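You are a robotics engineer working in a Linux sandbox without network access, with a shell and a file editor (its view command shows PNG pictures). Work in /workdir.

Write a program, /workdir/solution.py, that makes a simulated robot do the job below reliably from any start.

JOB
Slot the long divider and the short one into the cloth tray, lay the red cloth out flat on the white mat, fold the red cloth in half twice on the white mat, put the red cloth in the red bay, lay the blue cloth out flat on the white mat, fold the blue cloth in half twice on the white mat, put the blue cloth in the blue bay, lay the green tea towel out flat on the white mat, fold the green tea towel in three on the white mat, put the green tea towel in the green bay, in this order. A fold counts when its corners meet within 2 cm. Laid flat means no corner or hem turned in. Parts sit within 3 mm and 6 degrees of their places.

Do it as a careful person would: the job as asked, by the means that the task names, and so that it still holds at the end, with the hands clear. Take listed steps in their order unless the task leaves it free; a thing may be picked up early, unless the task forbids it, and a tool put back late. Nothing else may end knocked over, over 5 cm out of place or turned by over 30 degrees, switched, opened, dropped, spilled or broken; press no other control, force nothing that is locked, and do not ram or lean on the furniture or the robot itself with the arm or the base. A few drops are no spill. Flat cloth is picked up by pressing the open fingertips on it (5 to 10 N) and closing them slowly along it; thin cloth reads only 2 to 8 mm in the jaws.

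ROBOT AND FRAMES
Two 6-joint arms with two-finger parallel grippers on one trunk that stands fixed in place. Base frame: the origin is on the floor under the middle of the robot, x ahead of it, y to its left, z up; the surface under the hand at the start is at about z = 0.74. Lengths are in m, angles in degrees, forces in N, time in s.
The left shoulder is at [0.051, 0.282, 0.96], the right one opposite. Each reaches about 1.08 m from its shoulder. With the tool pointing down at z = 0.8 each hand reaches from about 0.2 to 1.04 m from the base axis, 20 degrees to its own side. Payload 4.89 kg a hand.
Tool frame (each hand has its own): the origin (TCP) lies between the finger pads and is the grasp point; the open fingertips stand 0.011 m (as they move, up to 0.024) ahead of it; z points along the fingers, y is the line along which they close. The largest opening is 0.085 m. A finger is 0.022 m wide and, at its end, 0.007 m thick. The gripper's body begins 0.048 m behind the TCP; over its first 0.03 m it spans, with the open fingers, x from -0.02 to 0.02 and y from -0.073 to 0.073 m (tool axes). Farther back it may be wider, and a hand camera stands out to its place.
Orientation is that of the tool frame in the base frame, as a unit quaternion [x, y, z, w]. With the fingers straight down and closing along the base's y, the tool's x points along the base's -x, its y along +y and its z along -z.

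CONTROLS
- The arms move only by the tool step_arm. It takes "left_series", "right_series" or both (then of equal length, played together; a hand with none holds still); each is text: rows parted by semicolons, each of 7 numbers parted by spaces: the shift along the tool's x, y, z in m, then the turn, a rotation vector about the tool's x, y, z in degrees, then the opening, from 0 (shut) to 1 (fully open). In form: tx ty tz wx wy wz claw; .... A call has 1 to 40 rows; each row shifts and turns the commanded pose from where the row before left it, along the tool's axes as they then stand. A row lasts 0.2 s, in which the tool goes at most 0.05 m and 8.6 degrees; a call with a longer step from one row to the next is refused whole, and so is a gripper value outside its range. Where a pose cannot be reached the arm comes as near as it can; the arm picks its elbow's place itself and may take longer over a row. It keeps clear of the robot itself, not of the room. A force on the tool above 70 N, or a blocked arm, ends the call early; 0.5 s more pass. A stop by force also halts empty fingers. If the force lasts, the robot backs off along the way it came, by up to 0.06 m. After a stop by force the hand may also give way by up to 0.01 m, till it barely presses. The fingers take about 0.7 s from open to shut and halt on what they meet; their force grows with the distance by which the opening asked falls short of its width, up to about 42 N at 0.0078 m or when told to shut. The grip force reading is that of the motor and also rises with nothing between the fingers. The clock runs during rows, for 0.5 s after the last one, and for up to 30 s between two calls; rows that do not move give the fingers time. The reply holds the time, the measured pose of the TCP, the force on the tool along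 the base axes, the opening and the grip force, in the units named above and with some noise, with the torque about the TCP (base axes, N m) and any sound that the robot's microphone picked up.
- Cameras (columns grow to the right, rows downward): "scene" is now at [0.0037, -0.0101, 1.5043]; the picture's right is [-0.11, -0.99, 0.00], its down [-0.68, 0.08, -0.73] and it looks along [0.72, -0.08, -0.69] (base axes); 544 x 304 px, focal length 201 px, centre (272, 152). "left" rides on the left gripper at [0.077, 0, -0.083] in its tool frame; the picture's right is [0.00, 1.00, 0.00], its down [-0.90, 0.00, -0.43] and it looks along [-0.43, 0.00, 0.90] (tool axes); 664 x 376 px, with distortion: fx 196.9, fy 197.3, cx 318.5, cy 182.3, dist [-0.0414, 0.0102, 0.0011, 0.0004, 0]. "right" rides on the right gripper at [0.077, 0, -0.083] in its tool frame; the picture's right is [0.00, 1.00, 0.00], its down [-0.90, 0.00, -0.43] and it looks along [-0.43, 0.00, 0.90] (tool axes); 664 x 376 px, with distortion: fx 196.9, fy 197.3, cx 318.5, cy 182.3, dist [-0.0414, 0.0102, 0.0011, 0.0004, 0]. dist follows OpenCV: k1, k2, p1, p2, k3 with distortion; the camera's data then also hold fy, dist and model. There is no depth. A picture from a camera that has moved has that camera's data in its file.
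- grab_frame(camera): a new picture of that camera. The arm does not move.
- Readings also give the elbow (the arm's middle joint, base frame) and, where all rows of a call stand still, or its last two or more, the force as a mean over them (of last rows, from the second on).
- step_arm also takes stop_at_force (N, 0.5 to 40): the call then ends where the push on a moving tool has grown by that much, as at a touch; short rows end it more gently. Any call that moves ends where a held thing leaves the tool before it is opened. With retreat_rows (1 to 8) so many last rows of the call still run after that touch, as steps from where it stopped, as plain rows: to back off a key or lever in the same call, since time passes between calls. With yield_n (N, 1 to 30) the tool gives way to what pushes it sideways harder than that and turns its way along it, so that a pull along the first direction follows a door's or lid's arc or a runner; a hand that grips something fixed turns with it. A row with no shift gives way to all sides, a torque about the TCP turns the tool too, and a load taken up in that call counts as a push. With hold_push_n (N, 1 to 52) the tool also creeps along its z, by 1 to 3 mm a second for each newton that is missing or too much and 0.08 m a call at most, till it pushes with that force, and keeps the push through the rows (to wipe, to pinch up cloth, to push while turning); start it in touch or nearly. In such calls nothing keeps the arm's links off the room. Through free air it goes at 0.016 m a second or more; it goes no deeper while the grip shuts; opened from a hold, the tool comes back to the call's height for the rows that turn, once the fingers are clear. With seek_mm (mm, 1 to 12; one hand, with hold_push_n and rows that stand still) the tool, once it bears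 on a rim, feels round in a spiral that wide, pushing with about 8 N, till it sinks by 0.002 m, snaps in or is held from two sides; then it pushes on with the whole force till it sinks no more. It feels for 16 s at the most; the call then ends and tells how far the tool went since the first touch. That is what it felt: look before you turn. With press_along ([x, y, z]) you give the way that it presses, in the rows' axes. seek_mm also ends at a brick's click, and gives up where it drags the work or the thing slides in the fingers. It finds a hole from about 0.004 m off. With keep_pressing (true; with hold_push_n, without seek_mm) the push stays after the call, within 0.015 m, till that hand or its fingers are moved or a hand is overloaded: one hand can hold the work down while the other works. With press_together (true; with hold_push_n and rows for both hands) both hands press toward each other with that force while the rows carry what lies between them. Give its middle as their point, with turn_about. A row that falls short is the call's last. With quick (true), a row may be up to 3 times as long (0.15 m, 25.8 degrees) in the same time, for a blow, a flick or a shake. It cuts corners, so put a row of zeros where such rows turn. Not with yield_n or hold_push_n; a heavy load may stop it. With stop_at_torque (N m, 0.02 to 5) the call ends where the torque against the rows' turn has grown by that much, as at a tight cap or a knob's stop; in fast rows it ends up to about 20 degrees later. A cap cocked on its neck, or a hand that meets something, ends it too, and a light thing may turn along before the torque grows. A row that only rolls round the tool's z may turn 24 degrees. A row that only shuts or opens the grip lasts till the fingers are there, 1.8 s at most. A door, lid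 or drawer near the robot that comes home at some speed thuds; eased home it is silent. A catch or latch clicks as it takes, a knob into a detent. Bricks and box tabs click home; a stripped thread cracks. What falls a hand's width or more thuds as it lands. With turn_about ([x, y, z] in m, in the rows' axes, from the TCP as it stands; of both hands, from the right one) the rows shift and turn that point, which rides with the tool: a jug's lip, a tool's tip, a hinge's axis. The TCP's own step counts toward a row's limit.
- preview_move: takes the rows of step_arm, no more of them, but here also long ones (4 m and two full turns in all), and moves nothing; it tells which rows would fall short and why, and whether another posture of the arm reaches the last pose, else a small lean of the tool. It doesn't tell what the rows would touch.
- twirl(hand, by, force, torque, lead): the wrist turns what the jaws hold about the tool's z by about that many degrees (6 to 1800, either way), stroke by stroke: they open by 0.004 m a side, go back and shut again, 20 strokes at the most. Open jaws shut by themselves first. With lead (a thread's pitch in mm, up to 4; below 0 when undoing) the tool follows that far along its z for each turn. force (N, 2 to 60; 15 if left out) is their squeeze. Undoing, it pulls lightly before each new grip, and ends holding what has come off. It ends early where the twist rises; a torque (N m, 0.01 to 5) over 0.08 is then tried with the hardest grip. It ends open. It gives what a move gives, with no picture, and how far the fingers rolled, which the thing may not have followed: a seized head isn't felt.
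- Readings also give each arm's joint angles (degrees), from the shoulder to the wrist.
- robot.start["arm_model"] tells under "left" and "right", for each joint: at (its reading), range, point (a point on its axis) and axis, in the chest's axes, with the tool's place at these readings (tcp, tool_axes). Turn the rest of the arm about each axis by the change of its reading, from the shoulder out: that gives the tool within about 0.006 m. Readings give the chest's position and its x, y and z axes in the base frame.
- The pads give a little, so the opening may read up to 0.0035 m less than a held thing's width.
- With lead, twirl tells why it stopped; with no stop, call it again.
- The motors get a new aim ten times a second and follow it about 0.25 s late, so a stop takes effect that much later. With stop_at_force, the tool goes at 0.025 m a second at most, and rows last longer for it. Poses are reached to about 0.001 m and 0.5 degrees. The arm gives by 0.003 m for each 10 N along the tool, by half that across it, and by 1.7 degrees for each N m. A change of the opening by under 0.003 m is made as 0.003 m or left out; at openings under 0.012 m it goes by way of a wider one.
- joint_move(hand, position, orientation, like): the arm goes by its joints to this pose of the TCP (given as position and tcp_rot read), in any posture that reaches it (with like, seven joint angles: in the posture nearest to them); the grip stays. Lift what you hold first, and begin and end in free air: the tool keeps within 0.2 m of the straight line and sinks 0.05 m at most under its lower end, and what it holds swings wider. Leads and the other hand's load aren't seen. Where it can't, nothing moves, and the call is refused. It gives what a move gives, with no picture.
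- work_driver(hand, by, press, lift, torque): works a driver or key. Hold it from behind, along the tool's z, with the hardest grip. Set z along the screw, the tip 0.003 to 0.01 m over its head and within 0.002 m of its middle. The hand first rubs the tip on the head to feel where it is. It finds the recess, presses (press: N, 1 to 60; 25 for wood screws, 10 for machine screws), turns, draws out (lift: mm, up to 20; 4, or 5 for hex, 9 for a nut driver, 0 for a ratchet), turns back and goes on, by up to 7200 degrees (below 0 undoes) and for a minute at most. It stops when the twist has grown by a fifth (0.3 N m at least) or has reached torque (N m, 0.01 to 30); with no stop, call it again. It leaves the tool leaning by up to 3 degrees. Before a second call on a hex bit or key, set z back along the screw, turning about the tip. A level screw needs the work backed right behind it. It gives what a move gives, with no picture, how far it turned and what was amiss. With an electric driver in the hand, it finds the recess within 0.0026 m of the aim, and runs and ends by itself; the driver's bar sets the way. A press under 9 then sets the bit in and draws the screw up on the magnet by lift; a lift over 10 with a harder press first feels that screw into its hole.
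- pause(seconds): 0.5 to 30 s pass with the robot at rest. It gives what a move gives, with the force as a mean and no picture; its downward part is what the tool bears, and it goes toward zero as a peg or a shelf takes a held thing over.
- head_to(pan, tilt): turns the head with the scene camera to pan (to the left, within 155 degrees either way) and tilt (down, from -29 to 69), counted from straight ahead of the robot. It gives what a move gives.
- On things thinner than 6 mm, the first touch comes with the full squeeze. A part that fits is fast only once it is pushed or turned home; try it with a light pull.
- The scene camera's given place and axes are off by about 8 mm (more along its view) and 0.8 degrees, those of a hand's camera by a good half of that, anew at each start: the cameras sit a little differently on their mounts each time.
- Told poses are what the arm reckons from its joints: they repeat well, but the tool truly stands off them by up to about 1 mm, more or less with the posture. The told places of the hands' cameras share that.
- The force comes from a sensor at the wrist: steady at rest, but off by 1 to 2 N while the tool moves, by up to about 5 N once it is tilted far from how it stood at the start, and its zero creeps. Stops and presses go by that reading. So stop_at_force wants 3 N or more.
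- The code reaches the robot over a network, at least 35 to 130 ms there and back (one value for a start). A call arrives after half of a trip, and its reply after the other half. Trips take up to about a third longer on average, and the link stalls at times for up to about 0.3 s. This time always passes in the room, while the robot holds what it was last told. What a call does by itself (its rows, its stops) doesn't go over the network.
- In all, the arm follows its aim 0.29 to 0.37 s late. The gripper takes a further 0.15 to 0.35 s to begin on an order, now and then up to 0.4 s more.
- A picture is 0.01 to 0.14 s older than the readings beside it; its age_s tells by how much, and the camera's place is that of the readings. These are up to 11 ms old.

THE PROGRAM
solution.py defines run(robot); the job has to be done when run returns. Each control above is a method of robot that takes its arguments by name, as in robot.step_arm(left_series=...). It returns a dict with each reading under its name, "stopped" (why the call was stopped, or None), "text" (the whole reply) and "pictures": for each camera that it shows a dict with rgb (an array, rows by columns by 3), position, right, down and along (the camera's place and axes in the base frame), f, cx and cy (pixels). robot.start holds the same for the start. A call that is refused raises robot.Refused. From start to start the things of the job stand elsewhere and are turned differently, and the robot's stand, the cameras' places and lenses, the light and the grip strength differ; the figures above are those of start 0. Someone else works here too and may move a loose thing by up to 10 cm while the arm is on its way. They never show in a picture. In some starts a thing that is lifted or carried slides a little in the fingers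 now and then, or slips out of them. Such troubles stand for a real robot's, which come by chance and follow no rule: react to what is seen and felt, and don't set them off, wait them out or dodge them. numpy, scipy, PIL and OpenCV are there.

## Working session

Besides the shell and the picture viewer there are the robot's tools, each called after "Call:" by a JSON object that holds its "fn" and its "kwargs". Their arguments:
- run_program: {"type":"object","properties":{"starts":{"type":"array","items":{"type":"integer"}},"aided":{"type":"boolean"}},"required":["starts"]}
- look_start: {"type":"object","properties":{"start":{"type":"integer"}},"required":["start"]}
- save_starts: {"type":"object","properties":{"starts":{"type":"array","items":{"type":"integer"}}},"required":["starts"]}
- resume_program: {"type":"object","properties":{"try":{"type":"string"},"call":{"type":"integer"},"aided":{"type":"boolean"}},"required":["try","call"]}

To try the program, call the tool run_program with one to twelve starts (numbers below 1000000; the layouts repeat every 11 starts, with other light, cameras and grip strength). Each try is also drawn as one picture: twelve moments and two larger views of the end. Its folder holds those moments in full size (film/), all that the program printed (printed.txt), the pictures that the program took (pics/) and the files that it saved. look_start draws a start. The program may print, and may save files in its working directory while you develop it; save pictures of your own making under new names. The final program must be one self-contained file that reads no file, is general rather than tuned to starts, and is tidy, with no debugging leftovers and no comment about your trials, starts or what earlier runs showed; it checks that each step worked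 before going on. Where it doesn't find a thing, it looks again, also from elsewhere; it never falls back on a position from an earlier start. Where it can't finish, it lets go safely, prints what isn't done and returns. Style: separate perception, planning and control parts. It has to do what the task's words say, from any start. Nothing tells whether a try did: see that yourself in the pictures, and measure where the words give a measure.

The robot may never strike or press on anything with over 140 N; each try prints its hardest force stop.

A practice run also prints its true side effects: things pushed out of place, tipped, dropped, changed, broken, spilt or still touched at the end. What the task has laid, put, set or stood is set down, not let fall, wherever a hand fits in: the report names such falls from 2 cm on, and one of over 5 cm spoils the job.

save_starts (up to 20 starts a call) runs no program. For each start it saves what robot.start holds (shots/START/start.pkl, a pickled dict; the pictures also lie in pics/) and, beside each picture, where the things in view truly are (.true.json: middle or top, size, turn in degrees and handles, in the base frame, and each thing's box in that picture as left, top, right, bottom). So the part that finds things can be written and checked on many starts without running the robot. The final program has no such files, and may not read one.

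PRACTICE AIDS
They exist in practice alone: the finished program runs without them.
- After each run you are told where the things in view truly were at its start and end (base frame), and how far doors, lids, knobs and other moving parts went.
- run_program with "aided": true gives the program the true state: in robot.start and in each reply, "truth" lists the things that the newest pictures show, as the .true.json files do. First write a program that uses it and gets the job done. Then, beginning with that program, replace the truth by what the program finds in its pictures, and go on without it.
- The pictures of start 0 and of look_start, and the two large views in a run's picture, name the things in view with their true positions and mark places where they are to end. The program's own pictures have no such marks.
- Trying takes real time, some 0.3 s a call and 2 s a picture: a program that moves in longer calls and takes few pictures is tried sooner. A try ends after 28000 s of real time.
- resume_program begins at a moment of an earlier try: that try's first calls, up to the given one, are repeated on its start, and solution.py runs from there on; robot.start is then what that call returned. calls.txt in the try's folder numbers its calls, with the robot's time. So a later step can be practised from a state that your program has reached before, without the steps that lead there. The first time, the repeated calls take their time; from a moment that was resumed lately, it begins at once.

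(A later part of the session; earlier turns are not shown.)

```bash
cd /workdir; cat dev/p3a_parts.py dev/p4_ctl.py dev/p4b_mover.py
```

```text
# --- Dividers ------------------------------------------------------------------------

BITE = 0.012                # the middle of the pads' bite lies this far ahead of the TCP
EDGE_CLAW = 0.76            # the opening with which the fingers come down round a lying divider
END_IN, END_DEPTH = 0.017, 0.013
CARRY_Z = TABLE_Z + 0.125   # a divider's middle is carried at this height


@dataclass
class Grip:
    """Which hand holds a divider, and where its tool stands in the divider's frame."""
    side: str
    tool: Pose

    @property
    def bite(self):
        return self.tool @ [0, 0, BITE]

    @property
    def on_edges(self):
        return abs(self.tool.R[2, 1]) > 0.7

    def suits_slotting(self):
        return self.side == "right" and abs(self.bite[0]) < 0.05 and self.tool.R[2, 2] < -0.85 and self.bite[2] > -0.005


def face_grip(side, along, lean, flip, depth=0.013):
    """A grip on both faces just under the top edge; lean swings the wrist out towards the divider's positive end."""
    R = turn([0, 1, 0], lean) @ tool_down(flip)
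    return Grip(side, Pose(np.array([along, 0, PLATE_HEIGHT / 2 - depth]) - BITE * R[:, 2], R))


class DividerPlanner:
    """Chooses the grips on a divider and the ways along which it is carried."""

    def __init__(self, reach, bench):
        self.reach, self.bench = reach, bench
        self.meeting = np.array([bench.mat[0], max(bench.mat[1], -0.2), CARRY_Z])

    @staticmethod
    def end_grips(side, divider):
        """(cost, grip) near the ends, leaning outwards, which leaves the middle free for the other hand."""
        return [(((lean - 42) / 30) ** 2, face_grip(side, end * (divider.length / 2 - END_IN), end * lean, flip, END_DEPTH))
                for end in (1, -1) for lean in (42, 50, 34, 58, 26, 66, 18, 10) for flip in (0, 180)]

    @staticmethod
    def slotting_grips(divider):
        """(cost, grip) of the right hand near the middle, clear of the ribs that the long divider has there."""
        least = 0.024 if divider.length > 0.2 else 0.0
        return [((off / 0.02) ** 2 + (lean / 12) ** 2, face_grip("right", end * (least + off), end * lean, flip))
                for end in (1, -1) for off in (0.0, 0.01, 0.02) for lean in (0, 12, 24) for flip in (0, 180)]

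    def way(self, grip, start, goal):
        """The tool's poses for carrying a divider from one pose to another without dipping it, or None."""
        swing = wrap(bearing(goal.R[:, 0]) - bearing(start.R[:, 0]))
        for swing in (swing, swing - 360 * np.sign(swing)):
            count = max(2, int(abs(swing) / 15) + 1, int(length(goal.p - start.p) / 0.06) + 1)
            tipped = Pose(start.p, turn(UP, -swing) @ goal.R)
            poses = [Pose(start.p + k * (goal.p - start.p), turn(UP, k * swing) @ start.towards(tipped, k).R) @ grip.tool
                     for k in np.linspace(0, 1, count + 1)]
            rolls = [self.reach.arms[grip.side].posture(pose).wrist_roll for pose in poses]
            if all(self.reach.fits(grip.side, pose, 0.002) for pose in poses[1:]) and abs(np.diff(rolls)).max() < 90:
                return poses[1:]
        return None

    def lifted(self, grip, pose):
        """The poses through which a gripped divider rises out of its stand or slots and up to the height for carrying."""
        inward = at_height(unit((self.reach.arms[grip.side].base - pose.p)[:2]), 0)
        return [pose.raised(0.04 if grip.suits_slotting() else 0.022), Pose(at_height(pose.p, CARRY_Z), pose.R).shifted(0.025 * inward)]

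    def can_lift(self, grip, pose):
        return all(self.reach.fits(grip.side, p @ grip.tool, 0.003) for p in [pose] + self.lifted(grip, pose))

    def tipped(self, grip, pose):
        """The divider's pose in this grip; where it stands too far off for an upright hand, the grip tips it."""
        for tip in sorted(range(-45, 46, 3), key=abs):
            spin = turn([1, 0, 0], tip)
            held = pose @ Pose(grip.bite - spin @ grip.bite, spin)
            tool = held @ grip.tool
            if (self.reach.fits(grip.side, tool.backed(0.05)) and self.can_lift(grip, held)
                    and self.reach.clear_above(grip.side, tool, TABLE_Z + 0.025)):
                return held
        return None

    def righted(self, grip, pose):
        """(cost, pose) to which a divider's stand can be drawn, by little, so that this grip holds the divider upright."""
        inward = at_height(unit((self.reach.arms[grip.side].base - pose.p)[:2]), 0)
        moves = [(max(shift / 0.05, abs(spin) / 30), shift, spin) for shift in np.arange(0, 0.04, 0.004) for spin in range(-24, 25, 3)]
        for cost, shift, spin in sorted(moves):
            drawn = Pose(pose.p + shift * inward, turn(UP, spin) @ pose.R)
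            if self.can_lift(grip, drawn):
                return 40 * cost, drawn
        return np.inf, pose

    def pick(self, divider, pose, in_stand):
        """(grip, the divider's poses from being gripped to being lifted) for a standing divider."""
        options = []
        for cost, grip in (option for side in SIDES for option in self.end_grips(side, divider)):
            held = self.tipped(grip, pose)
            if held:
                tip = held.angle_to(pose)
                extra, free = self.righted(grip, pose) if in_stand and tip > 4 else (0.0, held)
                options.append((cost + extra + tip / 2 + 8 * (grip.side == "right"), grip, [held, free] + self.lifted(grip, free)))
        for cost, grip in self.slotting_grips(divider):
            if self.can_lift(grip, pose) and self.reach.fits(grip.side, (pose @ grip.tool).backed(0.07)):
                options.append((cost - 10, grip, [pose, pose] + self.lifted(grip, pose)))
        for cost, grip, poses in sorted(options, key=lambda option: option[0]):
            if cost < np.inf and (grip.suits_slotting() or self.handover(divider, grip, poses[-1])):
                return grip, poses
        raise Setback(f"the {divider.name} is out of reach")

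    def pick_lying(self, divider, pose, tray):
        """(side, the tool's pose) for taking a lying divider by its two long edges, or None."""
        options = []
        offsets = (0.05, 0.06) if divider.length < 0.2 else (0.06, 0.09, 0.12, 0.14)
        for side, along, end, flip in itertools.product(SIDES, offsets, (1, -1), (0, 180)):
            place, R = pose @ [end * along, 0, 0], tool_down(bearing(pose.R[:, 0]) + flip)
            fingers = tray.inverse() @ (Pose(place, R) @ list(itertools.product((-0.011, 0.011), (-0.04, 0.04), (0,))))
            outmost, floor = abs(fingers[:, :2]).max(axis=1), self.bench.height_at(place)
            walls = np.minimum(abs(outmost - TRAY_HALF), np.where(outmost < TRAY_HALF, abs(fingers[:, 0]), 1))
            floor = max(tray.p[2] if outmost.max() < TRAY_HALF else floor, place[2] - 0.014)
            tool = Pose(at_height(place, floor + finger_reach(EDGE_CLAW)), R)
            grip = Grip(side, pose.inverse() @ tool)
            if ((walls.min() > 0.012 or floor > TABLE_Z + TRAY_RIM - 0.012) and self.can_lift(grip, pose)
                    and self.handover(divider, grip, self.lifted(grip, pose)[-1])):
                options.append((10 * along + (side == "right") + (walls.min() < 0.025), side, tool))
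        return min(options, key=lambda option: option[0])[1:] if options else None

    def draw_free(self, divider, pose, tray):
        """(side, the tool's pose, its shift) for drawing a lying divider to where the fingers get round it."""
        in_tray = abs((tray.inverse() @ pose.p)[:2]).max() < TRAY_HALF
        goal = tray @ [-0.07, 0, 0] if in_tray else at_height(self.bench.mat, TABLE_Z)
        for along, side in itertools.product((0.025, -0.025, divider.length / 2 - 0.02, 0.02 - divider.length / 2), SIDES[::1 - 2 * in_tray]):
            place = pose @ [along, 0, 0]
            tool = self.reach.lean(side, Pose(place.copy(), tool_down(self.reach.outward(side, place))))
            if tool and self.reach.clear_above(side, tool.raised(0.02), TABLE_Z + 0.01):
                way = at_height(goal - place, 0)
                return side, tool.shifted(-finger_reach(0) * tool.R[:, 2]), min(0.08, length(way)) * unit(way)
        raise Setback(f"the {divider.name} lies out of reach")

    def handover(self, divider, grip, pose):
        """(the giver's way, the other hand's grip) for passing on a divider that is held at this pose, or None."""
        taker = other_side(grip.side)
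        wanted = self.slotting_grips(divider) if taker == "right" else self.end_grips(taker, divider)
        wanted = [(cost, w) for cost, w in wanted if abs(w.bite[0] - grip.bite[0]) > 0.055 and w.bite[0] * grip.bite[0] <= 0]
        tilt = turn([1, 0, 0], -45 * np.sign(grip.tool.R[1, 2]) * grip.on_edges)
        options = []
        for (cost, take), yaw, shift in itertools.product(wanted, range(0, 360, 15), (0.0, 0.1)):
            wrists = turn(UP, yaw) @ tilt @ (grip.tool.backed(0.2).p - take.tool.backed(0.2).p)
            uncrossed = unit(wrists[:2])[1] * (1 if grip.side == "left" else -1)
            if uncrossed > 0.2:
                swing = wrap(yaw - bearing(pose.R[:, 0]))
                options.append((cost + 3 * (1 - uncrossed) + (swing / 120) ** 2 + 5 * shift, take, yaw, shift))
        for _, take, yaw, shift in sorted(options, key=lambda option: option[0]):
            meet = Pose(self.meeting + [0, shift, 0], turn(UP, yaw) @ tilt)
            tools = {grip.side: meet @ grip.tool, taker: meet @ take.tool}
            if (all(self.reach.fits(s, p) and self.reach.fits(s, p.backed(0.06)) for s, p in tools.items())
                    and self.reach.apart(tools) > 0.018):
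                way = self.way(grip, pose, meet)
                if way:
                    return way, take
        return None

    def to_mat(self, grip, pose):
        """The tool's way for bringing a held divider over the mat, upright and facing the robot if that can be."""
        goals = sorted((Pose(self.meeting, turn(UP, yaw)) for yaw in (90, -90)), key=pose.angle_to) * (not grip.on_edges)
        ways = (self.way(grip, pose, goal) for goal in goals + [Pose(self.meeting, pose.R)])
        return next(filter(None, ways), [pose @ grip.tool])

    def to_seat(self, divider, grip, pose, tray):
        """(the tool's way to over the divider's seat, that seat the right way round for this grip)."""
        seats = [tray @ divider.seat @ Pose(np.zeros(3), turn(UP, flip)) for flip in (0, 180)]
        for seat in sorted(seats, key=pose.angle_to):
            way = self.way(grip, pose, Pose(at_height(seat.p, CARRY_Z), seat.R))
            if way and self.reach.fits(grip.side, seat @ grip.tool):
                return way, seat
        raise Setback(f"there is no way to bring the {divider.name} to its slots")

# ======================================================================================
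# Control
# ======================================================================================

ROW_SHIFT, ROW_TURN, ROW_TIME, MAX_ROWS = 0.048, 8.4, 0.2, 40
ARM_STIFFNESS = 3300.0      # N for each m that the tool is pressed down


class Hands:
    """The two arms: turns poses into rows, plays them and keeps the newest readings."""

    def __init__(self, robot):
        self.robot = robot
        self.state = dict(robot.start)
        self.claw = {s: min(1.0, self.opening(s) / MAX_OPENING) for s in SIDES}
        self.mount = {s: None for s in SIDES}

    def pose(self, side):
        return Pose(np.array(self.state[side + "_position"], float),
                    Rotation.from_quat(self.state[side + "_tcp_rot"]).as_matrix())

    def poses(self):
        return {side: self.pose(side) for side in SIDES}

    def opening(self, side):
        return float(self.state[side + "_opening"])

    def force(self, side):
        return np.array(self.state[side + "_force"], float)

    def torque(self, side):
        return np.array(self.state[side + "_ft_torque"], float)

    def call(self, control, **arguments):
        try:
            reply = getattr(self.robot, control)(**arguments)
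        except self.robot.Refused as refusal:
            raise Setback(f"the robot refused a move: {refusal}") from None
        self.state.update(reply)
        return reply

    def look(self, camera):
        return Picture(self.call("grab_frame", camera=camera)["pictures"][camera], self.mount.get(camera))

    def wait(self, seconds):
        self.call("pause", seconds=seconds)

    def play(self, tracks, **options):
        """Plays, for each hand, a list of (pose, claw) with one entry a row; returns why it stopped, or None."""
        rows = {}
        for side, track in tracks.items():
            here, rows[side] = self.pose(side), []
            for pose, claw in track:
                step = here.inverse() @ pose
                spin = Rotation.from_matrix(step.R).as_rotvec(degrees=True)
                rows[side].append(" ".join(f"{v:.5f}" for v in (*step.p, *spin, np.clip(claw, 0, 1))))
                here = pose
        count = len(next(iter(rows.values())))
        for first in range(0, count, MAX_ROWS):
            series = {side + "_series": "; ".join(r[first:first + MAX_ROWS]) for side, r in rows.items()}
            reply = self.call("step_arm", **series, **options)
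            for side, track in tracks.items():
                self.claw[side] = track[min(first + MAX_ROWS, count) - 1][1]
            if reply["stopped"]:
                return reply["stopped"]
        return None

    def move(self, *legs, **options):
        """Moves through legs; each is a dict of a pose and a claw ("left", "left_claw", ...), "speed" or "rows"."""
        sides = [s for s in SIDES if any(s in leg or s + "_claw" in leg for leg in legs)]
        here = {s: (self.pose(s), self.claw[s]) for s in sides}
        tracks = {s: [] for s in sides}
        stride = 2.9 if options.get("quick") else 1.0
        for leg in legs:
            goal = {s: (leg.get(s, here[s][0]), leg.get(s + "_claw", here[s][1])) for s in sides}
            shift = min(ROW_SHIFT * stride, leg.get("speed", 1.0) * ROW_TIME)
            count = max(leg.get("rows", 1), *(int(np.ceil(max(
                length(goal[s][0].p - here[s][0].p) / shift,
                here[s][0].angle_to(goal[s][0]) / (ROW_TURN * stride)))) for s in sides))
            for s in sides:
                (a, claw_a), (b, claw_b) = here[s], goal[s]
                tracks[s] += [(a.towards(b, k / count), claw_a + (claw_b - claw_a) * k / count)
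                              for k in range(1, count + 1)]
            here = goal
        return self.play(tracks, **options)

    def nudge(self, steps, **options):
        """Plays, for each hand, rows of (shift in the base frame, claw), counted from the commanded pose."""
        tracks = {}
        for side, rows in steps.items():
            shifts = np.cumsum([shift for shift, _ in rows], axis=0)
            tracks[side] = [(self.pose(side).shifted(shift), claw) for shift, (_, claw) in zip(shifts, rows)]
        return self.play(tracks, **options)


class Mover:
    """Planned motion of the hands through free air."""

    def __init__(self, hands, reach):
        self.hands, self.reach = hands, reach

    def legs(self, goal, start=None, **extra):
        points = self.reach.route(start or self.hands.poses(), goal)
        if points is None:
            raise Setback("there is no free way for the hands")
        return [dict(point, **extra) for point in points]

    def go(self, goal, settle=False, **extra):
        stopped = self.hands.move(*self.legs(goal, **extra), *[dict(rows=2)] * settle)
        if stopped:
            raise Setback(f"a move was cut short: {stopped}")

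    def rest_pose(self, side):
        y = 0.36 if side == "left" else max(-0.36, self.reach.wall_y + 0.22)
        return Pose(np.array([0.48, y, 1.02]), tool_down(0))

    def rest(self, *sides):
        self.go({side: self.rest_pose(side) for side in sides})

    def look_at(self, side, target, bearings, **how):
        """A list with a picture of the target from this hand, or an empty one if it has no place to look from."""
        pose = self.reach.viewpoint(side, target, bearings, self.hands.pose(other_side(side)), **how)
        if pose is None:
            return []
        self.go({side: pose}, settle=True, **{side + "_claw": 1.0})
        return [self.hands.look(side)]

    def touch(self, spots, claw, slack=0.0):
        """Brings the fingertips down on their spots, whose height may be off by slack; returns how hard each hand then presses."""
        hands, still = self.hands, np.zeros(3)
        above = {s: self.reach.lean(s, pose.backed(0.05).raised(0.04), 0.004) or pose.backed(0.05) for s, pose in spots.items()}
        if len(spots) == 1:
            self.rest(other_side(*spots))
        hands.move(*self.legs(above, **{s + "_claw": claw for s in spots}), {s: p.backed(0.05) for s, p in spots.items()},
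                   dict({s: p.raised(0.012 + slack) for s, p in spots.items()}, speed=0.12), dict(rows=4))
        zero = {s: hands.force(s)[2] for s in spots}
        sink = {s: spots[s].p - hands.pose(s).p + (slack + 0.0001) * UP for s in spots}
        for _ in range(5 + int(2000 * slack)):
            hands.nudge({s: [(0.7 * sink[s], claw), (0.3 * sink[s], claw)] + [(still, claw)] * 3 for s in spots})
            push = {s: hands.force(s)[2] - zero[s] for s in spots}
            sink = {s: -0.001 * UP * (push[s] < 1.0) for s in spots}
            if min(push.values()) >= 1.0:
                break
        return push


def mat_views(hands, mover, bench):
    """Pictures of the mat from several sides and heights, for each hand."""
    reach, views = mover.reach, {side: [] for side in SIDES}
    mover.rest("left")
    for side in SIDES[::-1]:
        base = reach.arms[side].base[:2]
        out = unit(bench.mat - base)
        radius = min(length(bench.mat - base) - 0.02, 0.82)
        for yaw, height, tilt, back, aside in ((-115, 0.30, 0, 0, 0), (-45, 0.13, 0, 0, -0.12), (-20, 0.15, 0, 0, 0.12),
                                               (20, 0.26, 28, 0.1, 0), (115, 0.2, 0, 0, 0)):
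            place = at_height(base + (radius - back) * out + [0, aside], bench.mat_z + height)
            pose = reach.lean(side, Pose(place, tilted(reach.outward(side, place) + yaw, tilt * out)))
            if pose:
                mover.go({side: pose}, settle=True, **{side + "_claw": 1.0})
                views[side].append(hands.look(side))
        mover.rest(side)
    return views


def survey(hands, mover):
    """Finds the mat from high above, then calibrates the hands' cameras on it; returns the Bench."""
    for aside in (None, 0.0, -0.12, 0.12):
        if aside is not None:
            mover.go({side: Pose(np.array([0.55, aside + y, 1.1]), tool_down(0)) for side, y in zip(SIDES, (0.15, -0.2))})
        bench = find_mat([hands.look(side) for side in SIDES])
        if bench is None:
            continue
        mover.reach.wall_y = bench.mat[1] - WALL_FROM_MAT
        mounts, bench, misfit = calibrate(mat_views(hands, mover, bench), bench)
        if misfit < 0.001:
            hands.mount = mounts
            mover.reach.wall_y = bench.mat[1] - WALL_FROM_MAT
            return bench
    raise Setback("the white mat was not found")
```

```bash
cd /workdir/runs; for s in 0 6 9; do echo == $s; grep -v "^\[" 016_start$s/log.txt | cut -c1-230 | head -34; done
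```

```text
== 0
  survey Bench(mat=array([ 0.738, -0.078]), yaw=np.float64(0.04292153997036133), mat_size=array([0.289, 0.379]), mat_z=np.float64(0.7418274222173616), edge_x=np.float64(0.5704840801787849)) {'name': 'white mat', 'top': [0.74, -0.0
/workdir/runs/016_start0
  variant 0.028 {'long divider': [0, 0.7686431154298614], 'short divider': [1, 0.8365427976753792]}
    * located long divider [1.07  0.13  0.764] err [ 0.2  1.5 -0.6] yaw -0.2 pitch 0.0 up 1.00 true [1.071, 0.129, 0.765] 50.0 0 | stand ([0.958, 0.21, 0.751], -85.0, 0) tray ([0.77, -0.45, 0.757], -90.0) [ 0.77  -0.448  0.744] 0.
    * half shut long divider [1.07  0.13  0.764] err [ 0.2  1.5 -0.6] yaw -0.2 pitch 0.0 up 1.00 true [1.071, 0.129, 0.765] 50.0 0
    * shut long divider [1.07  0.13  0.764] err [ 0.2  1.5 -0.6] yaw -0.2 pitch 0.0 up 1.00 true [1.071, 0.129, 0.765] 50.0 0 | stand ([0.958, 0.21, 0.751], -85.0, 0) tray None [ 0.77  -0.448  0.744] 0.06
  FORCED DROP
    * setback long divider [ 0.77  -0.448  0.744] err [ -58.7 -425.4  -23. ] yaw -78.9 pitch 0.0 up 1.00 true [0.828, -0.023, 0.767] 79.0 0 the right hand does not hold the long divider
    * located long divider [ 0.826 -0.023  0.767] err [ 0.1  1.8 -0.1] yaw -0.0 pitch 0.0 up 1.00 true [0.828, -0.023, 0.767] 79.0 0 | stand ([0.958, 0.21, 0.751], -85.0, 0) tray ([0.77, -0.45, 0.757], -90.0) [ 0.769 -0.448  0.744
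    * half shut long divider [ 0.826 -0.023  0.767] err [ 0.1  1.8 -0.1] yaw -0.0 pitch 0.0 up 1.00 true [0.828, -0.023, 0.767] 79.0 0
    * shut long divider [ 0.826 -0.023  0.767] err [ 0.3  0.8 -0.1] yaw -0.0 pitch 0.0 up 1.00 true [0.827, -0.023, 0.767] 79.0 0 | stand ([0.958, 0.21, 0.751], -85.0, 0) tray None [ 0.769 -0.448  0.744] 0.06
    * measured long divider [ 0.804 -0.034  0.865] err [ 1.   1.  -0.4] yaw -0.3 pitch 0.1 up 1.00 true [0.805, -0.035, 0.865] 79.0 0 [0.941 1.    0.941 1.   ]
    * over long divider [ 0.774 -0.448  0.805] err [ 0.9  0.5 -0.4] yaw 0.2 pitch 0.0 up 1.00 true [0.774, -0.449, 0.805] 90.0 0 | stand None tray ([0.77, -0.45, 0.757], -90.0) [ 0.769 -0.448  0.744] 0.06
    * step long divider [ 0.774 -0.448  0.801] err [ 1.   0.5 -0.5] yaw 0.2 pitch 0.0 up 1.00 true [0.774, -0.449, 0.801] 90.0 0 0.031 -0.1 0.04
    * step long divider [ 0.774 -0.448  0.799] err [ 0.9  0.4 -0.5] yaw 0.2 pitch 0.0 up 1.00 true [0.774, -0.449, 0.799] 90.0 0 0.029 -0.5 0.01
    * step long divider [ 0.774 -0.448  0.796] err [ 0.7  0.3 -1.1] yaw 0.2 pitch 0.6 up 1.00 true [0.774, -0.449, 0.797] 90.0 1 0.027 2.8 -0.21
    * over long divider [ 0.773 -0.45   0.805] err [ 0.4 -0.4 -0.6] yaw 0.2 pitch -0.5 up 1.00 true [0.773, -0.45, 0.806] 90.0 0 | stand None tray ([0.77, -0.45, 0.757], -90.0) [ 0.769 -0.448  0.744] 0.06
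    * step long divider [ 0.773 -0.45   0.8  ] err [ 0.4 -0.2 -1.2] yaw -0.4 pitch -0.5 up 1.00 true [0.773, -0.45, 0.801] 90.0 0 0.031 0.4 0.06
    * step long divider [ 0.773 -0.45   0.798] err [ 0.4 -0.1 -1.1] yaw -0.3 pitch -0.5 up 1.00 true [0.773, -0.45, 0.799] 90.0 0 0.029 0.4 0.09
    * step long divider [ 0.773 -0.45   0.796] err [ 0.1 -0.2 -1.2] yaw -0.3 pitch -0.5 up 1.00 true [0.773, -0.45, 0.797] 90.0 0 0.027 1.3 0.06
    * step long divider [ 0.774 -0.45   0.794] err [ 0.4  0.5 -0.3] yaw -0.0 pitch -0.1 up 1.00 true [0.774, -0.45, 0.794] 90.0 0 0.024 0.8 0.11
    * step long divider [ 0.773 -0.449  0.788] err [ 0.7  0.  -1. ] yaw -0.2 pitch 0.1 up 1.00 true [0.773, -0.45, 0.789] 90.0 0 0.02 0.4 -0.03
    * down long divider [ 0.773 -0.449  0.768] err [ 0.6 -0.5 -0.6] yaw -0.2 pitch 0.1 up 1.00 true [0.773, -0.45, 0.769] 90.0 0
   result long divider {'name': 'long divider', 'centre': [0.773, -0.45, 0.769], 'size': [0.314, 0.013, 0.05], 'yaw': 90.0, 'tilt': 0, 'foot_top_z': [0.744, 0.794]}
    * located short divider [0.934 0.209 0.771] err [ 0.5  1.8 -0.4] yaw -0.5 pitch 0.0 up 1.00 true [0.936, 0.209, 0.771] -85.0 0 | stand ([0.958, 0.21, 0.751], -85.0, 0) tray ([0.769, -0.45, 0.757], -90.0) [ 0.769 -0.448  0.744]
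    * half shut short divider [0.934 0.209 0.771] err [ 1.5  0.7 -0.4] yaw -0.5 pitch 0.0 up 1.00 true [0.935, 0.208, 0.771] -85.0 0
    * shut short divider [0.934 0.209 0.771] err [ 1.5  1.7 -0.4] yaw -0.5 pitch 0.0 up 1.00 true [0.936, 0.208, 0.771] -85.0 0 | stand ([0.957, 0.21, 0.751], -85.0, 0) tray ([0.769, -0.45, 0.757], -90.0) [ 0.769 -0.448  0.744] 0.
    * setback short divider [ 0.769 -0.448  0.744] err [-167.6 -656.   -27. ] yaw 85.1 pitch 0.0 up 1.00 true [0.936, 0.208, 0.771] -85.0 0 the left hand does not hold the short divider
    * located short divider [0.934 0.209 0.77 ] err [ 1.3  1.7 -0.6] yaw -0.3 pitch 0.0 up 1.00 true [0.936, 0.208, 0.771] -85.0 0 | stand ([0.957, 0.21, 0.751], -85.0, 0) tray ([0.769, -0.45, 0.757], -90.0) [ 0.769 -0.448  0.744]
    * half shut short divider [0.934 0.209 0.77 ] err [ 1.2  0.7 -0.6] yaw -0.3 pitch 0.0 up 1.00 true [0.935, 0.208, 0.771] -85.0 0
    * shut short divider [0.934 0.209 0.77 ] err [ 1.2  0.7 -0.6] yaw -0.3 pitch 0.0 up 1.00 true [0.935, 0.208, 0.771] -85.0 0 | stand ([0.957, 0.21, 0.751], -85.0, 0) tray ([0.769, -0.45, 0.757], -90.0) [ 0.769 -0.448  0.744] 0.
    * setback short divider [ 0.769 -0.448  0.744] err [-166.5 -655.8  -27. ] yaw 85.1 pitch 0.0 up 1.00 true [0.935, 0.208, 0.771] -85.0 0 the left hand does not hold the short divider
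    * located short divider [0.934 0.209 0.77 ] err [ 1.3  0.9 -0.6] yaw -0.0 pitch 0.0 up 1.00 true [0.935, 0.208, 0.771] -85.0 0 | stand ([0.957, 0.21, 0.751], -85.0, 0) tray ([0.769, -0.45, 0.757], -90.0) [ 0.769 -0.448  0.744]
    * half shut short divider [0.934 0.209 0.77 ] err [ 1.3  0.9 -0.6] yaw -0.0 pitch 0.0 up 1.00 true [0.935, 0.208, 0.771] -85.0 0
== 6
  survey Bench(mat=array([ 0.74 , -0.281]), yaw=np.float64(-0.13139616679942803), mat_size=array([0.288, 0.378]), mat_z=np.float64(0.7422218945767906), edge_x=np.float64(0.5721335633202256)) {'name': 'white mat', 'top': [0.74, -0.
/workdir/runs/016_start6
  variant 0.028 {'long divider': [0, 0.4757622510989306], 'short divider': [0, 0.7300557379578763]}
    * located long divider [ 1.059 -0.154  0.765] err [ 0.  -2.8 -0.4] yaw -0.2 pitch 0.0 up 1.00 true [1.056, -0.154, 0.765] 84.0 0 | stand ([0.959, 0.004, 0.751], -97.0, 0) tray None [ 0.77  -0.651  0.744] -0.23
    * setback long divider [ 0.77  -0.651  0.744] err [-283.8 -498.1  -21. ] yaw -84.2 pitch 0.0 up 1.00 true [1.056, -0.154, 0.765] 84.0 0 the long divider is no longer where it was
    * located long divider [ 1.059 -0.154  0.765] err [-0.1 -2.6 -0.3] yaw -0.1 pitch 0.0 up 1.00 true [1.056, -0.154, 0.765] 84.0 0 | stand ([0.959, 0.004, 0.751], -97.0, 0) tray None [ 0.77  -0.651  0.744] -0.23
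    * setback long divider [ 0.77  -0.651  0.744] err [-283.8 -498.1  -21. ] yaw -84.2 pitch 0.0 up 1.00 true [1.056, -0.154, 0.765] 84.0 0 the long divider is no longer where it was
    * located long divider [ 1.059 -0.154  0.765] err [ 0.  -2.7 -0.3] yaw -0.2 pitch 0.0 up 1.00 true [1.056, -0.154, 0.765] 84.0 0 | stand ([0.959, 0.004, 0.751], -97.0, 0) tray None [ 0.77  -0.651  0.744] -0.23
    * setback long divider [ 0.77  -0.651  0.744] err [-283.8 -498.1  -21. ] yaw -84.2 pitch 0.0 up 1.00 true [1.056, -0.154, 0.765] 84.0 0 the long divider is no longer where it was
    * located long divider [ 1.059 -0.154  0.765] err [-0.1 -2.9 -0.4] yaw -0.2 pitch 0.0 up 1.00 true [1.056, -0.154, 0.765] 84.0 0 | stand ([0.959, 0.004, 0.751], -97.0, 0) tray None [ 0.77  -0.651  0.744] -0.23
    * setback long divider [ 0.77  -0.651  0.744] err [-283.8 -498.1  -21. ] yaw -84.2 pitch 0.0 up 1.00 true [1.056, -0.154, 0.765] 84.0 0 the long divider is no longer where it was
    * located long divider [ 1.058 -0.154  0.765] err [-0.  -2.4 -0.4] yaw -0.2 pitch 0.0 up 1.00 true [1.056, -0.154, 0.765] 84.0 0 | stand ([0.959, 0.004, 0.751], -97.0, 0) tray None [ 0.77  -0.651  0.744] -0.23
    * setback long divider [ 0.77  -0.651  0.744] err [-283.8 -498.1  -21. ] yaw -84.2 pitch 0.0 up 1.00 true [1.056, -0.154, 0.765] 84.0 0 the long divider is no longer where it was
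    * located long divider [ 1.059 -0.154  0.765] err [-0.1 -2.7 -0.4] yaw -0.2 pitch 0.0 up 1.00 true [1.056, -0.154, 0.765] 84.0 0 | stand ([0.959, 0.004, 0.751], -97.0, 0) tray None [ 0.77  -0.651  0.744] -0.23
    * setback long divider [ 0.77  -0.651  0.744] err [-283.8 -498.1  -21. ] yaw -84.2 pitch 0.0 up 1.00 true [1.056, -0.154, 0.765] 84.0 0 the long divider is no longer where it was
    * located long divider [ 1.059 -0.155  0.764] err [-0.4 -2.9 -0.8] yaw -0.2 pitch 0.0 up 1.00 true [1.056, -0.154, 0.765] 84.0 0 | stand ([0.959, 0.004, 0.751], -97.0, 0) tray None [ 0.77  -0.651  0.744] -0.23
    * setback long divider [ 0.77  -0.651  0.744] err [-283.8 -498.1  -21. ] yaw -84.2 pitch 0.0 up 1.00 true [1.056, -0.154, 0.765] 84.0 0 the long divider is no longer where it was
    * located long divider [ 1.059 -0.154  0.765] err [-0.1 -2.7 -0.4] yaw -0.2 pitch 0.0 up 1.00 true [1.056, -0.154, 0.765] 84.0 0 | stand ([0.959, 0.004, 0.751], -97.0, 0) tray None [ 0.77  -0.651  0.744] -0.23
    * setback long divider [ 0.77  -0.651  0.744] err [-283.8 -498.1  -21. ] yaw -84.2 pitch 0.0 up 1.00 true [1.056, -0.154, 0.765] 84.0 0 the long divider is no longer where it was
    * located long divider [ 1.059 -0.154  0.765] err [-0.  -2.6 -0.4] yaw -0.1 pitch 0.0 up 1.00 true [1.056, -0.154, 0.765] 84.0 0 | stand ([0.959, 0.004, 0.751], -97.0, 0) tray None [ 0.77  -0.651  0.744] -0.23
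    * setback long divider [ 0.77  -0.651  0.744] err [-283.8 -498.1  -21. ] yaw -84.2 pitch 0.0 up 1.00 true [1.056, -0.154, 0.765] 84.0 0 the long divider is no longer where it was
    * located long divider [ 1.059 -0.154  0.765] err [ 0.  -2.7 -0.4] yaw -0.2 pitch 0.0 up 1.00 true [1.056, -0.154, 0.765] 84.0 0 | stand ([0.959, 0.004, 0.751], -97.0, 0) tray None [ 0.77  -0.651  0.744] -0.23
    * setback long divider [ 0.77  -0.651  0.744] err [-283.8 -498.1  -21. ] yaw -84.2 pitch 0.0 up 1.00 true [1.056, -0.154, 0.765] 84.0 0 the long divider is no longer where it was
    * located long divider [ 1.059 -0.154  0.764] err [ 0.2 -2.6 -0.7] yaw -0.2 pitch 0.0 up 1.00 true [1.056, -0.154, 0.765] 84.0 0 | stand ([0.959, 0.004, 0.751], -97.0, 0) tray None [ 0.77  -0.651  0.744] -0.23
    * setback long divider [ 0.77  -0.651  0.744] err [-283.8 -498.1  -21. ] yaw -84.2 pitch 0.0 up 1.00 true [1.056, -0.154, 0.765] 84.0 0 the long divider is no longer where it was
    * located long divider [ 1.059 -0.154  0.765] err [-0.  -2.8 -0.4] yaw -0.2 pitch 0.0 up 1.00 true [1.056, -0.154, 0.765] 84.0 0 | stand ([0.959, 0.004, 0.751], -97.0, 0) tray None [ 0.77  -0.651  0.744] -0.23
    * setback long divider [ 0.77  -0.651  0.744] err [-283.8 -498.1  -21. ] yaw -84.2 pitch 0.0 up 1.00 true [1.056, -0.154, 0.765] 84.0 0 the long divider is no longer where it was
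    * located long divider [ 1.059 -0.154  0.764] err [ 0.1 -2.8 -0.7] yaw -0.2 pitch 0.0 up 1.00 true [1.056, -0.154, 0.765] 84.0 0 | stand ([0.959, 0.004, 0.751], -97.0, 0) tray None [ 0.77  -0.651  0.744] -0.23
    * setback long divider [ 0.77  -0.651  0.744] err [-283.8 -498.1  -21. ] yaw -84.2 pitch 0.0 up 1.00 true [1.056, -0.154, 0.765] 84.0 0 the long divider is no longer where it was
    * located long divider [ 1.059 -0.154  0.764] err [ 0.  -2.7 -0.6] yaw -0.2 pitch 0.0 up 1.00 true [1.056, -0.154, 0.765] 84.0 0 | stand ([0.959, 0.004, 0.751], -97.0, 0) tray None [ 0.77  -0.651  0.744] -0.23
    * setback long divider [ 0.77  -0.651  0.744] err [-283.8 -498.1  -21. ] yaw -84.2 pitch 0.0 up 1.00 true [1.056, -0.154, 0.765] 84.0 0 the long divider is no longer where it was
    * located long divider [ 1.059 -0.154  0.765] err [ 0.1 -2.8 -0.4] yaw -0.2 pitch 0.0 up 1.00 true [1.056, -0.154, 0.765] 84.0 0 | stand ([0.959, 0.004, 0.751], -97.0, 0) tray None [ 0.77  -0.651  0.744] -0.23
    * setback long divider [ 0.77  -0.651  0.744] err [-283.8 -498.1  -21. ] yaw -84.2 pitch 0.0 up 1.00 true [1.056, -0.154, 0.765] 84.0 0 the long divider is no longer where it was
    * located long divider [ 1.059 -0.154  0.765] err [-0.1 -2.7 -0.5] yaw -0.2 pitch 0.0 up 1.00 true [1.056, -0.154, 0.765] 84.0 0 | stand ([0.959, 0.004, 0.751], -97.0, 0) tray None [ 0.77  -0.651  0.744] -0.23
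== 9
  survey Bench(mat=array([ 0.741, -0.38 ]), yaw=np.float64(0.05759449582195729), mat_size=array([0.291, 0.381]), mat_z=np.float64(0.7417059238048636), edge_x=np.float64(0.5733370288630372)) {'name': 'white mat', 'top': [0.74, -0.3
/workdir/runs/016_start9
  variant 0.028 {'long divider': [1, 0.5986499958040319], 'short divider': [0, 0.8136706209052327]}
    * located long divider [ 0.633 -0.745  0.772] err [-641.8   11.2 -336.2] yaw -9.8 pitch 0.8 up 0.00 true [0.978, -0.108, 0.771] -81.0 0 | stand None tray ([0.77, -0.75, 0.757], -90.0) [ 0.771 -0.75   0.744] 0.09
    * edges long divider [ 0.633 -0.745  0.772] err [-641.8   11.2 -336.2] yaw -9.8 pitch 0.8 up 0.00 true [0.978, -0.108, 0.771] -81.0 0
    * setback long divider [ 0.771 -0.75   0.744] err [-207.5 -642.1  -27. ] yaw 81.1 pitch 0.0 up 1.00 true [0.978, -0.108, 0.771] -81.0 0 the right hand does not hold the long divider
    * setback long divider [ 0.791 -0.754  0.744] err [-171.9 -650.6  -27. ] yaw 79.7 pitch 0.0 up 1.00 true [0.978, -0.108, 0.771] -81.0 0 the long divider was not found
    * located long divider [1.099 0.646 0.825] err [757.4 107.6 -16.2] yaw -16.9 pitch -4.0 up -0.30 true [0.978, -0.108, 0.771] -81.0 0 | stand None tray None [ 0.791 -0.754  0.744] -1.37
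    * setback long divider [ 0.791 -0.754  0.744] err [-171.5 -650.7  -27. ] yaw 79.6 pitch 0.0 up 1.00 true [0.978, -0.108, 0.771] -81.0 0 a move was cut short: stopped in row 12 (left hand): the arm was blocked (hand on somethin
    * setback long divider [ 0.791 -0.754  0.744] err [-171.5 -650.7  -27. ] yaw 79.6 pitch 0.0 up 1.00 true [0.978, -0.108, 0.771] -81.0 0 a move was cut short: stopped in row 10 (left hand): the arm was blocked (hand on somethin
    * setback long divider [ 0.791 -0.754  0.744] err [-171.5 -650.7  -27. ] yaw 79.6 pitch 0.0 up 1.00 true [0.978, -0.108, 0.771] -81.0 0 a move was cut short: stopped in row 12 (left hand): the arm was blocked; the commanded po
    * setback long divider [ 0.791 -0.754  0.744] err [-171.5 -650.7  -27. ] yaw 79.6 pitch 0.0 up 1.00 true [0.978, -0.108, 0.771] -81.0 0 a move was cut short: stopped in row 10 (left hand): the arm was blocked (hand on somethin
    * setback long divider [ 0.791 -0.754  0.744] err [-171.5 -650.7  -27. ] yaw 79.6 pitch 0.0 up 1.00 true [0.978, -0.108, 0.771] -81.0 0 a move was cut short: stopped in row 12 (left hand): the arm was blocked (hand on somethin
    * setback long divider [ 0.791 -0.754  0.744] err [-171.5 -650.7  -27. ] yaw 79.6 pitch 0.0 up 1.00 true [0.978, -0.108, 0.771] -81.0 0 a move was cut short: stopped in row 12 (left hand): the arm was blocked; the commanded po
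    * setback long divider [ 0.791 -0.754  0.744] err [-171.5 -650.7  -27. ] yaw 79.6 pitch 0.0 up 1.00 true [0.978, -0.108, 0.771] -81.0 0 a move was cut short: stopped in row 12 (left hand): the arm was blocked (hand on somethin
    * setback long divider [ 0.791 -0.754  0.744] err [-171.5 -650.7  -27. ] yaw 79.6 pitch 0.0 up 1.00 true [0.978, -0.108, 0.771] -81.0 0 a move was cut short: stopped in row 12 (left hand): the arm was blocked; the commanded po
    * setback long divider [ 0.791 -0.754  0.744] err [-171.5 -650.7  -27. ] yaw 79.6 pitch 0.0 up 1.00 true [0.978, -0.108, 0.771] -81.0 0 a move was cut short: stopped in row 12 (left hand): the arm was blocked; the commanded po
    * setback long divider [ 0.791 -0.754  0.744] err [-171.5 -650.7  -27. ] yaw 79.6 pitch 0.0 up 1.00 true [0.978, -0.108, 0.771] -81.0 0 a move was cut short: stopped in row 12 (left hand): the arm was blocked (hand on somethin
    * setback long divider [ 0.791 -0.754  0.744] err [-171.5 -650.7  -27. ] yaw 79.6 pitch 0.0 up 1.00 true [0.978, -0.108, 0.771] -81.0 0 a move was cut short: stopped in row 13 (left hand): the arm was blocked (hand on somethin
    * setback long divider [ 0.791 -0.754  0.744] err [-171.5 -650.7  -27. ] yaw 79.6 pitch 0.0 up 1.00 true [0.978, -0.108, 0.771] -81.0 0 a move was cut short: stopped in row 12 (left hand): the arm was blocked (hand on somethin
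    * setback long divider [ 0.791 -0.754  0.744] err [-171.5 -650.7  -27. ] yaw 79.6 pitch 0.0 up 1.00 true [0.978, -0.108, 0.771] -81.0 0 a move was cut short: stopped in row 12 (left hand): the arm was blocked (hand on somethin
    * setback long divider [ 0.791 -0.754  0.744] err [-171.5 -650.7  -27. ] yaw 79.6 pitch 0.0 up 1.00 true [0.978, -0.108, 0.771] -81.0 0 a move was cut short: stopped in row 12 (left hand): the arm was blocked; the commanded po
    * setback long divider [ 0.791 -0.754  0.744] err [-171.5 -650.7  -27. ] yaw 79.6 pitch 0.0 up 1.00 true [0.978, -0.108, 0.771] -81.0 0 a move was cut short: stopped in row 12 (left hand): the arm was blocked (hand on somethin
Traceback (most recent call last):
  File "solution.py", line 1973, in run
    for D in DIVIDERS: P.slot(D); log('   result',D.name,truth(D.name))
                       ~~~~~~^^^
  File "solution.py", line 1799, in slot
    raise trouble
  File "solution.py", line 1792, in slot
    if self.advance(divider):
       ~~~~~~~~~~~~^^^^^^^^^
  File "solution.py", line 1763, in advance
    pose = self.locate(divider)
```

```bash
cd /workdir/runs; cat ../dev/load.py; grep -n -B6 -m1 "setback short" 016_start0/log.txt | cut -c1-200; grep -n -B3 -m1 "setback long" 016_start6/log.txt | cut -c1-200;  grep -n -B45 -m1 "located long" 016_start9/log.txt | grep grab | cut -c1-60
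```

```text
import sys, os, pickle, json, glob
PARTS=sorted(glob.glob('/workdir/dev/p[0-9]*.py'))
for f in PARTS: exec(compile(open(f).read(),f,'exec'))
np.set_printoptions(precision=3,suppress=True,linewidth=200)
def start(i): return pickle.load(open(f'/workdir/shots/{i}/start.pkl','rb'))
def shot(path,mount=True):
    path=path.rsplit('.',1)[0]
    d=pickle.load(open(path+'.pkl','rb')); d['cam']['rgb']=cv2.imread(path+'.png')[...,::-1].copy()
    p=Picture(d['cam'],Pose(*d['mount']) if mount and d.get('mount') is not None else None); p.truth={t['name']:t for t in d['truth'] or []}; p.state=d['state']; p.name=path
    return p
def tile(ims,cols):
    H=max(i.shape[0] for i in ims);W=max(i.shape[1] for i in ims)
    ims=[cv2.copyMakeBorder(i,0,H-i.shape[0]+2,0,W-i.shape[1]+2,0) for i in ims]
    while len(ims)%cols: ims.append(ims[0]*0)
    return np.vstack([np.hstack(ims[r:r+cols]) for r in range(0,len(ims),cols)])
def truths(i):
    T={}
    for f in glob.glob(f'/workdir/shots/{i}/pics/*.true.json'):
        d=json.load(open(f)); d=d if isinstance(d,list) else d.get('things',d)
        for t in d: T[t['name']]=t
    return T
def reach_of(i):
    st=start(i); r=Reach({h:ArmModel(st['arm_model'][h],np.array(st['chest position'])) for h in SIDES}); r.wall_y=truths(i)['white mat']['top'][1]-0.56; return r
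def events(path):
    out=[]
    with open(path+'/events.pkl','rb') as f:
        try:
            while True:
                e=pickle.load(f); e['T']={t['name']:t for t in e['truth'] or []}; out.append(e)
        except EOFError: pass
    return out
NAMES={'red':'red cloth','blue':'blue cloth','green':'green tea towel'}
def own(e,c=None): return np.array(e['T'][NAMES[c or e['colour']]]['own_corners'])
def opn(e,c=None): return e['T'][NAMES[c or e['colour']]]['lies_open']
def topz(e,c=None): return e['T'][NAMES[c or e['colour']]]['top_z']
def runs(r): return sorted(glob.glob(f'/workdir/runs/{r}_start*'),key=lambda p:int(p.split('start')[1]))
152-[127] step_arm  1s t=245.0 l:[0.927 0.291 0.81 ] o=0.0304 F=[-0.7, 1.1, 0.3]  
153-[128] step_arm  1s t=247.2 l:[0.93  0.267 0.784] o=0.0304 F=[-1.2, 0.7, 0.0]  
154-[129] step_arm  1s t=249.5 l:[0.93  0.268 0.786] o=0.0129 F=[-0.4, -0.1, 0.3]  
155-    * half shut short divider [0.934 0.209 0.771] err [ 1.5  0.7 -0.4] yaw -0.5 pitch 0.0 up 1.00 true [0.935, 0.208, 0.771] -85.0 0
156-[130] step_arm  1s t=250.9 l:[0.93  0.268 0.786] o=0.0119 F=[-0.2, 0.2, 0.3]  
157-    * shut short divider [0.934 0.209 0.771] err [ 1.5  1.7 -0.4] yaw -0.5 pitch 0.0 up 1.00 true [0.936, 0.208, 0.771] -85.0 0 | stand ([0.957, 0.21, 0.751], -85.0, 0) tray ([0.769, -0.45, 0.757]
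158:    * setback short divider [ 0.769 -0.448  0.744] err [-167.6 -656.   -27. ] yaw 85.1 pitch 0.0 up 1.00 true [0.936, 0.208, 0.771] -85.0 0 the left hand does not hold the short divider
43-[39] step_arm  3s t=75.1 l:[0.481 0.362 1.016] o=0.0852 F=[0.1, 0.1, 0.1]  
44-[40] step_arm  3s t=79.0 r:[ 1.024 -0.335  0.83 ] o=0.0852 F=[-0.3, 2.1, 0.4]  
45-[41] grab_frame right 2s t=79.0  
46:    * setback long divider [ 0.77  -0.651  0.744] err [-283.8 -498.1  -21. ] yaw -84.2 pitch 0.0 up 1.00 true [1.056, -0.154, 0.765] 84.0 0 the long divider is no longer where it was
55-[52] grab_frame left 1s t=91.2  
57-[54] grab_frame left 1s t=94.9  
59-[56] grab_frame left 1s t=96.6  
63-[60] grab_frame left 1s t=101.6  
65-[62] grab_frame left 1s t=103.6  
67-[64] grab_frame left 1s t=107.0  
70-[67] grab_frame right 1s t=114.3  
72-[69] grab_frame right 1s t=116.7  
74-[71] grab_frame right 1s t=121.0  
76-[73] grab_frame right 1s t=123.4  
79-[76] grab_frame left 1s t=131.5  
81-[78] grab_frame left 1s t=133.5  
83-[80] grab_frame left 1s t=138.2  
85-[82] grab_frame left 1s t=141.9  
88-[85] grab_frame right 1s t=150.3  
90-[87] grab_frame right 1s t=152.7  
92-[89] grab_frame right 1s t=157.4  
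94-[91] grab_frame right 1s t=160.4  
96-[93] grab_frame right 1s t=164.9  
98-[95] grab_frame right 1s t=167.9  
```

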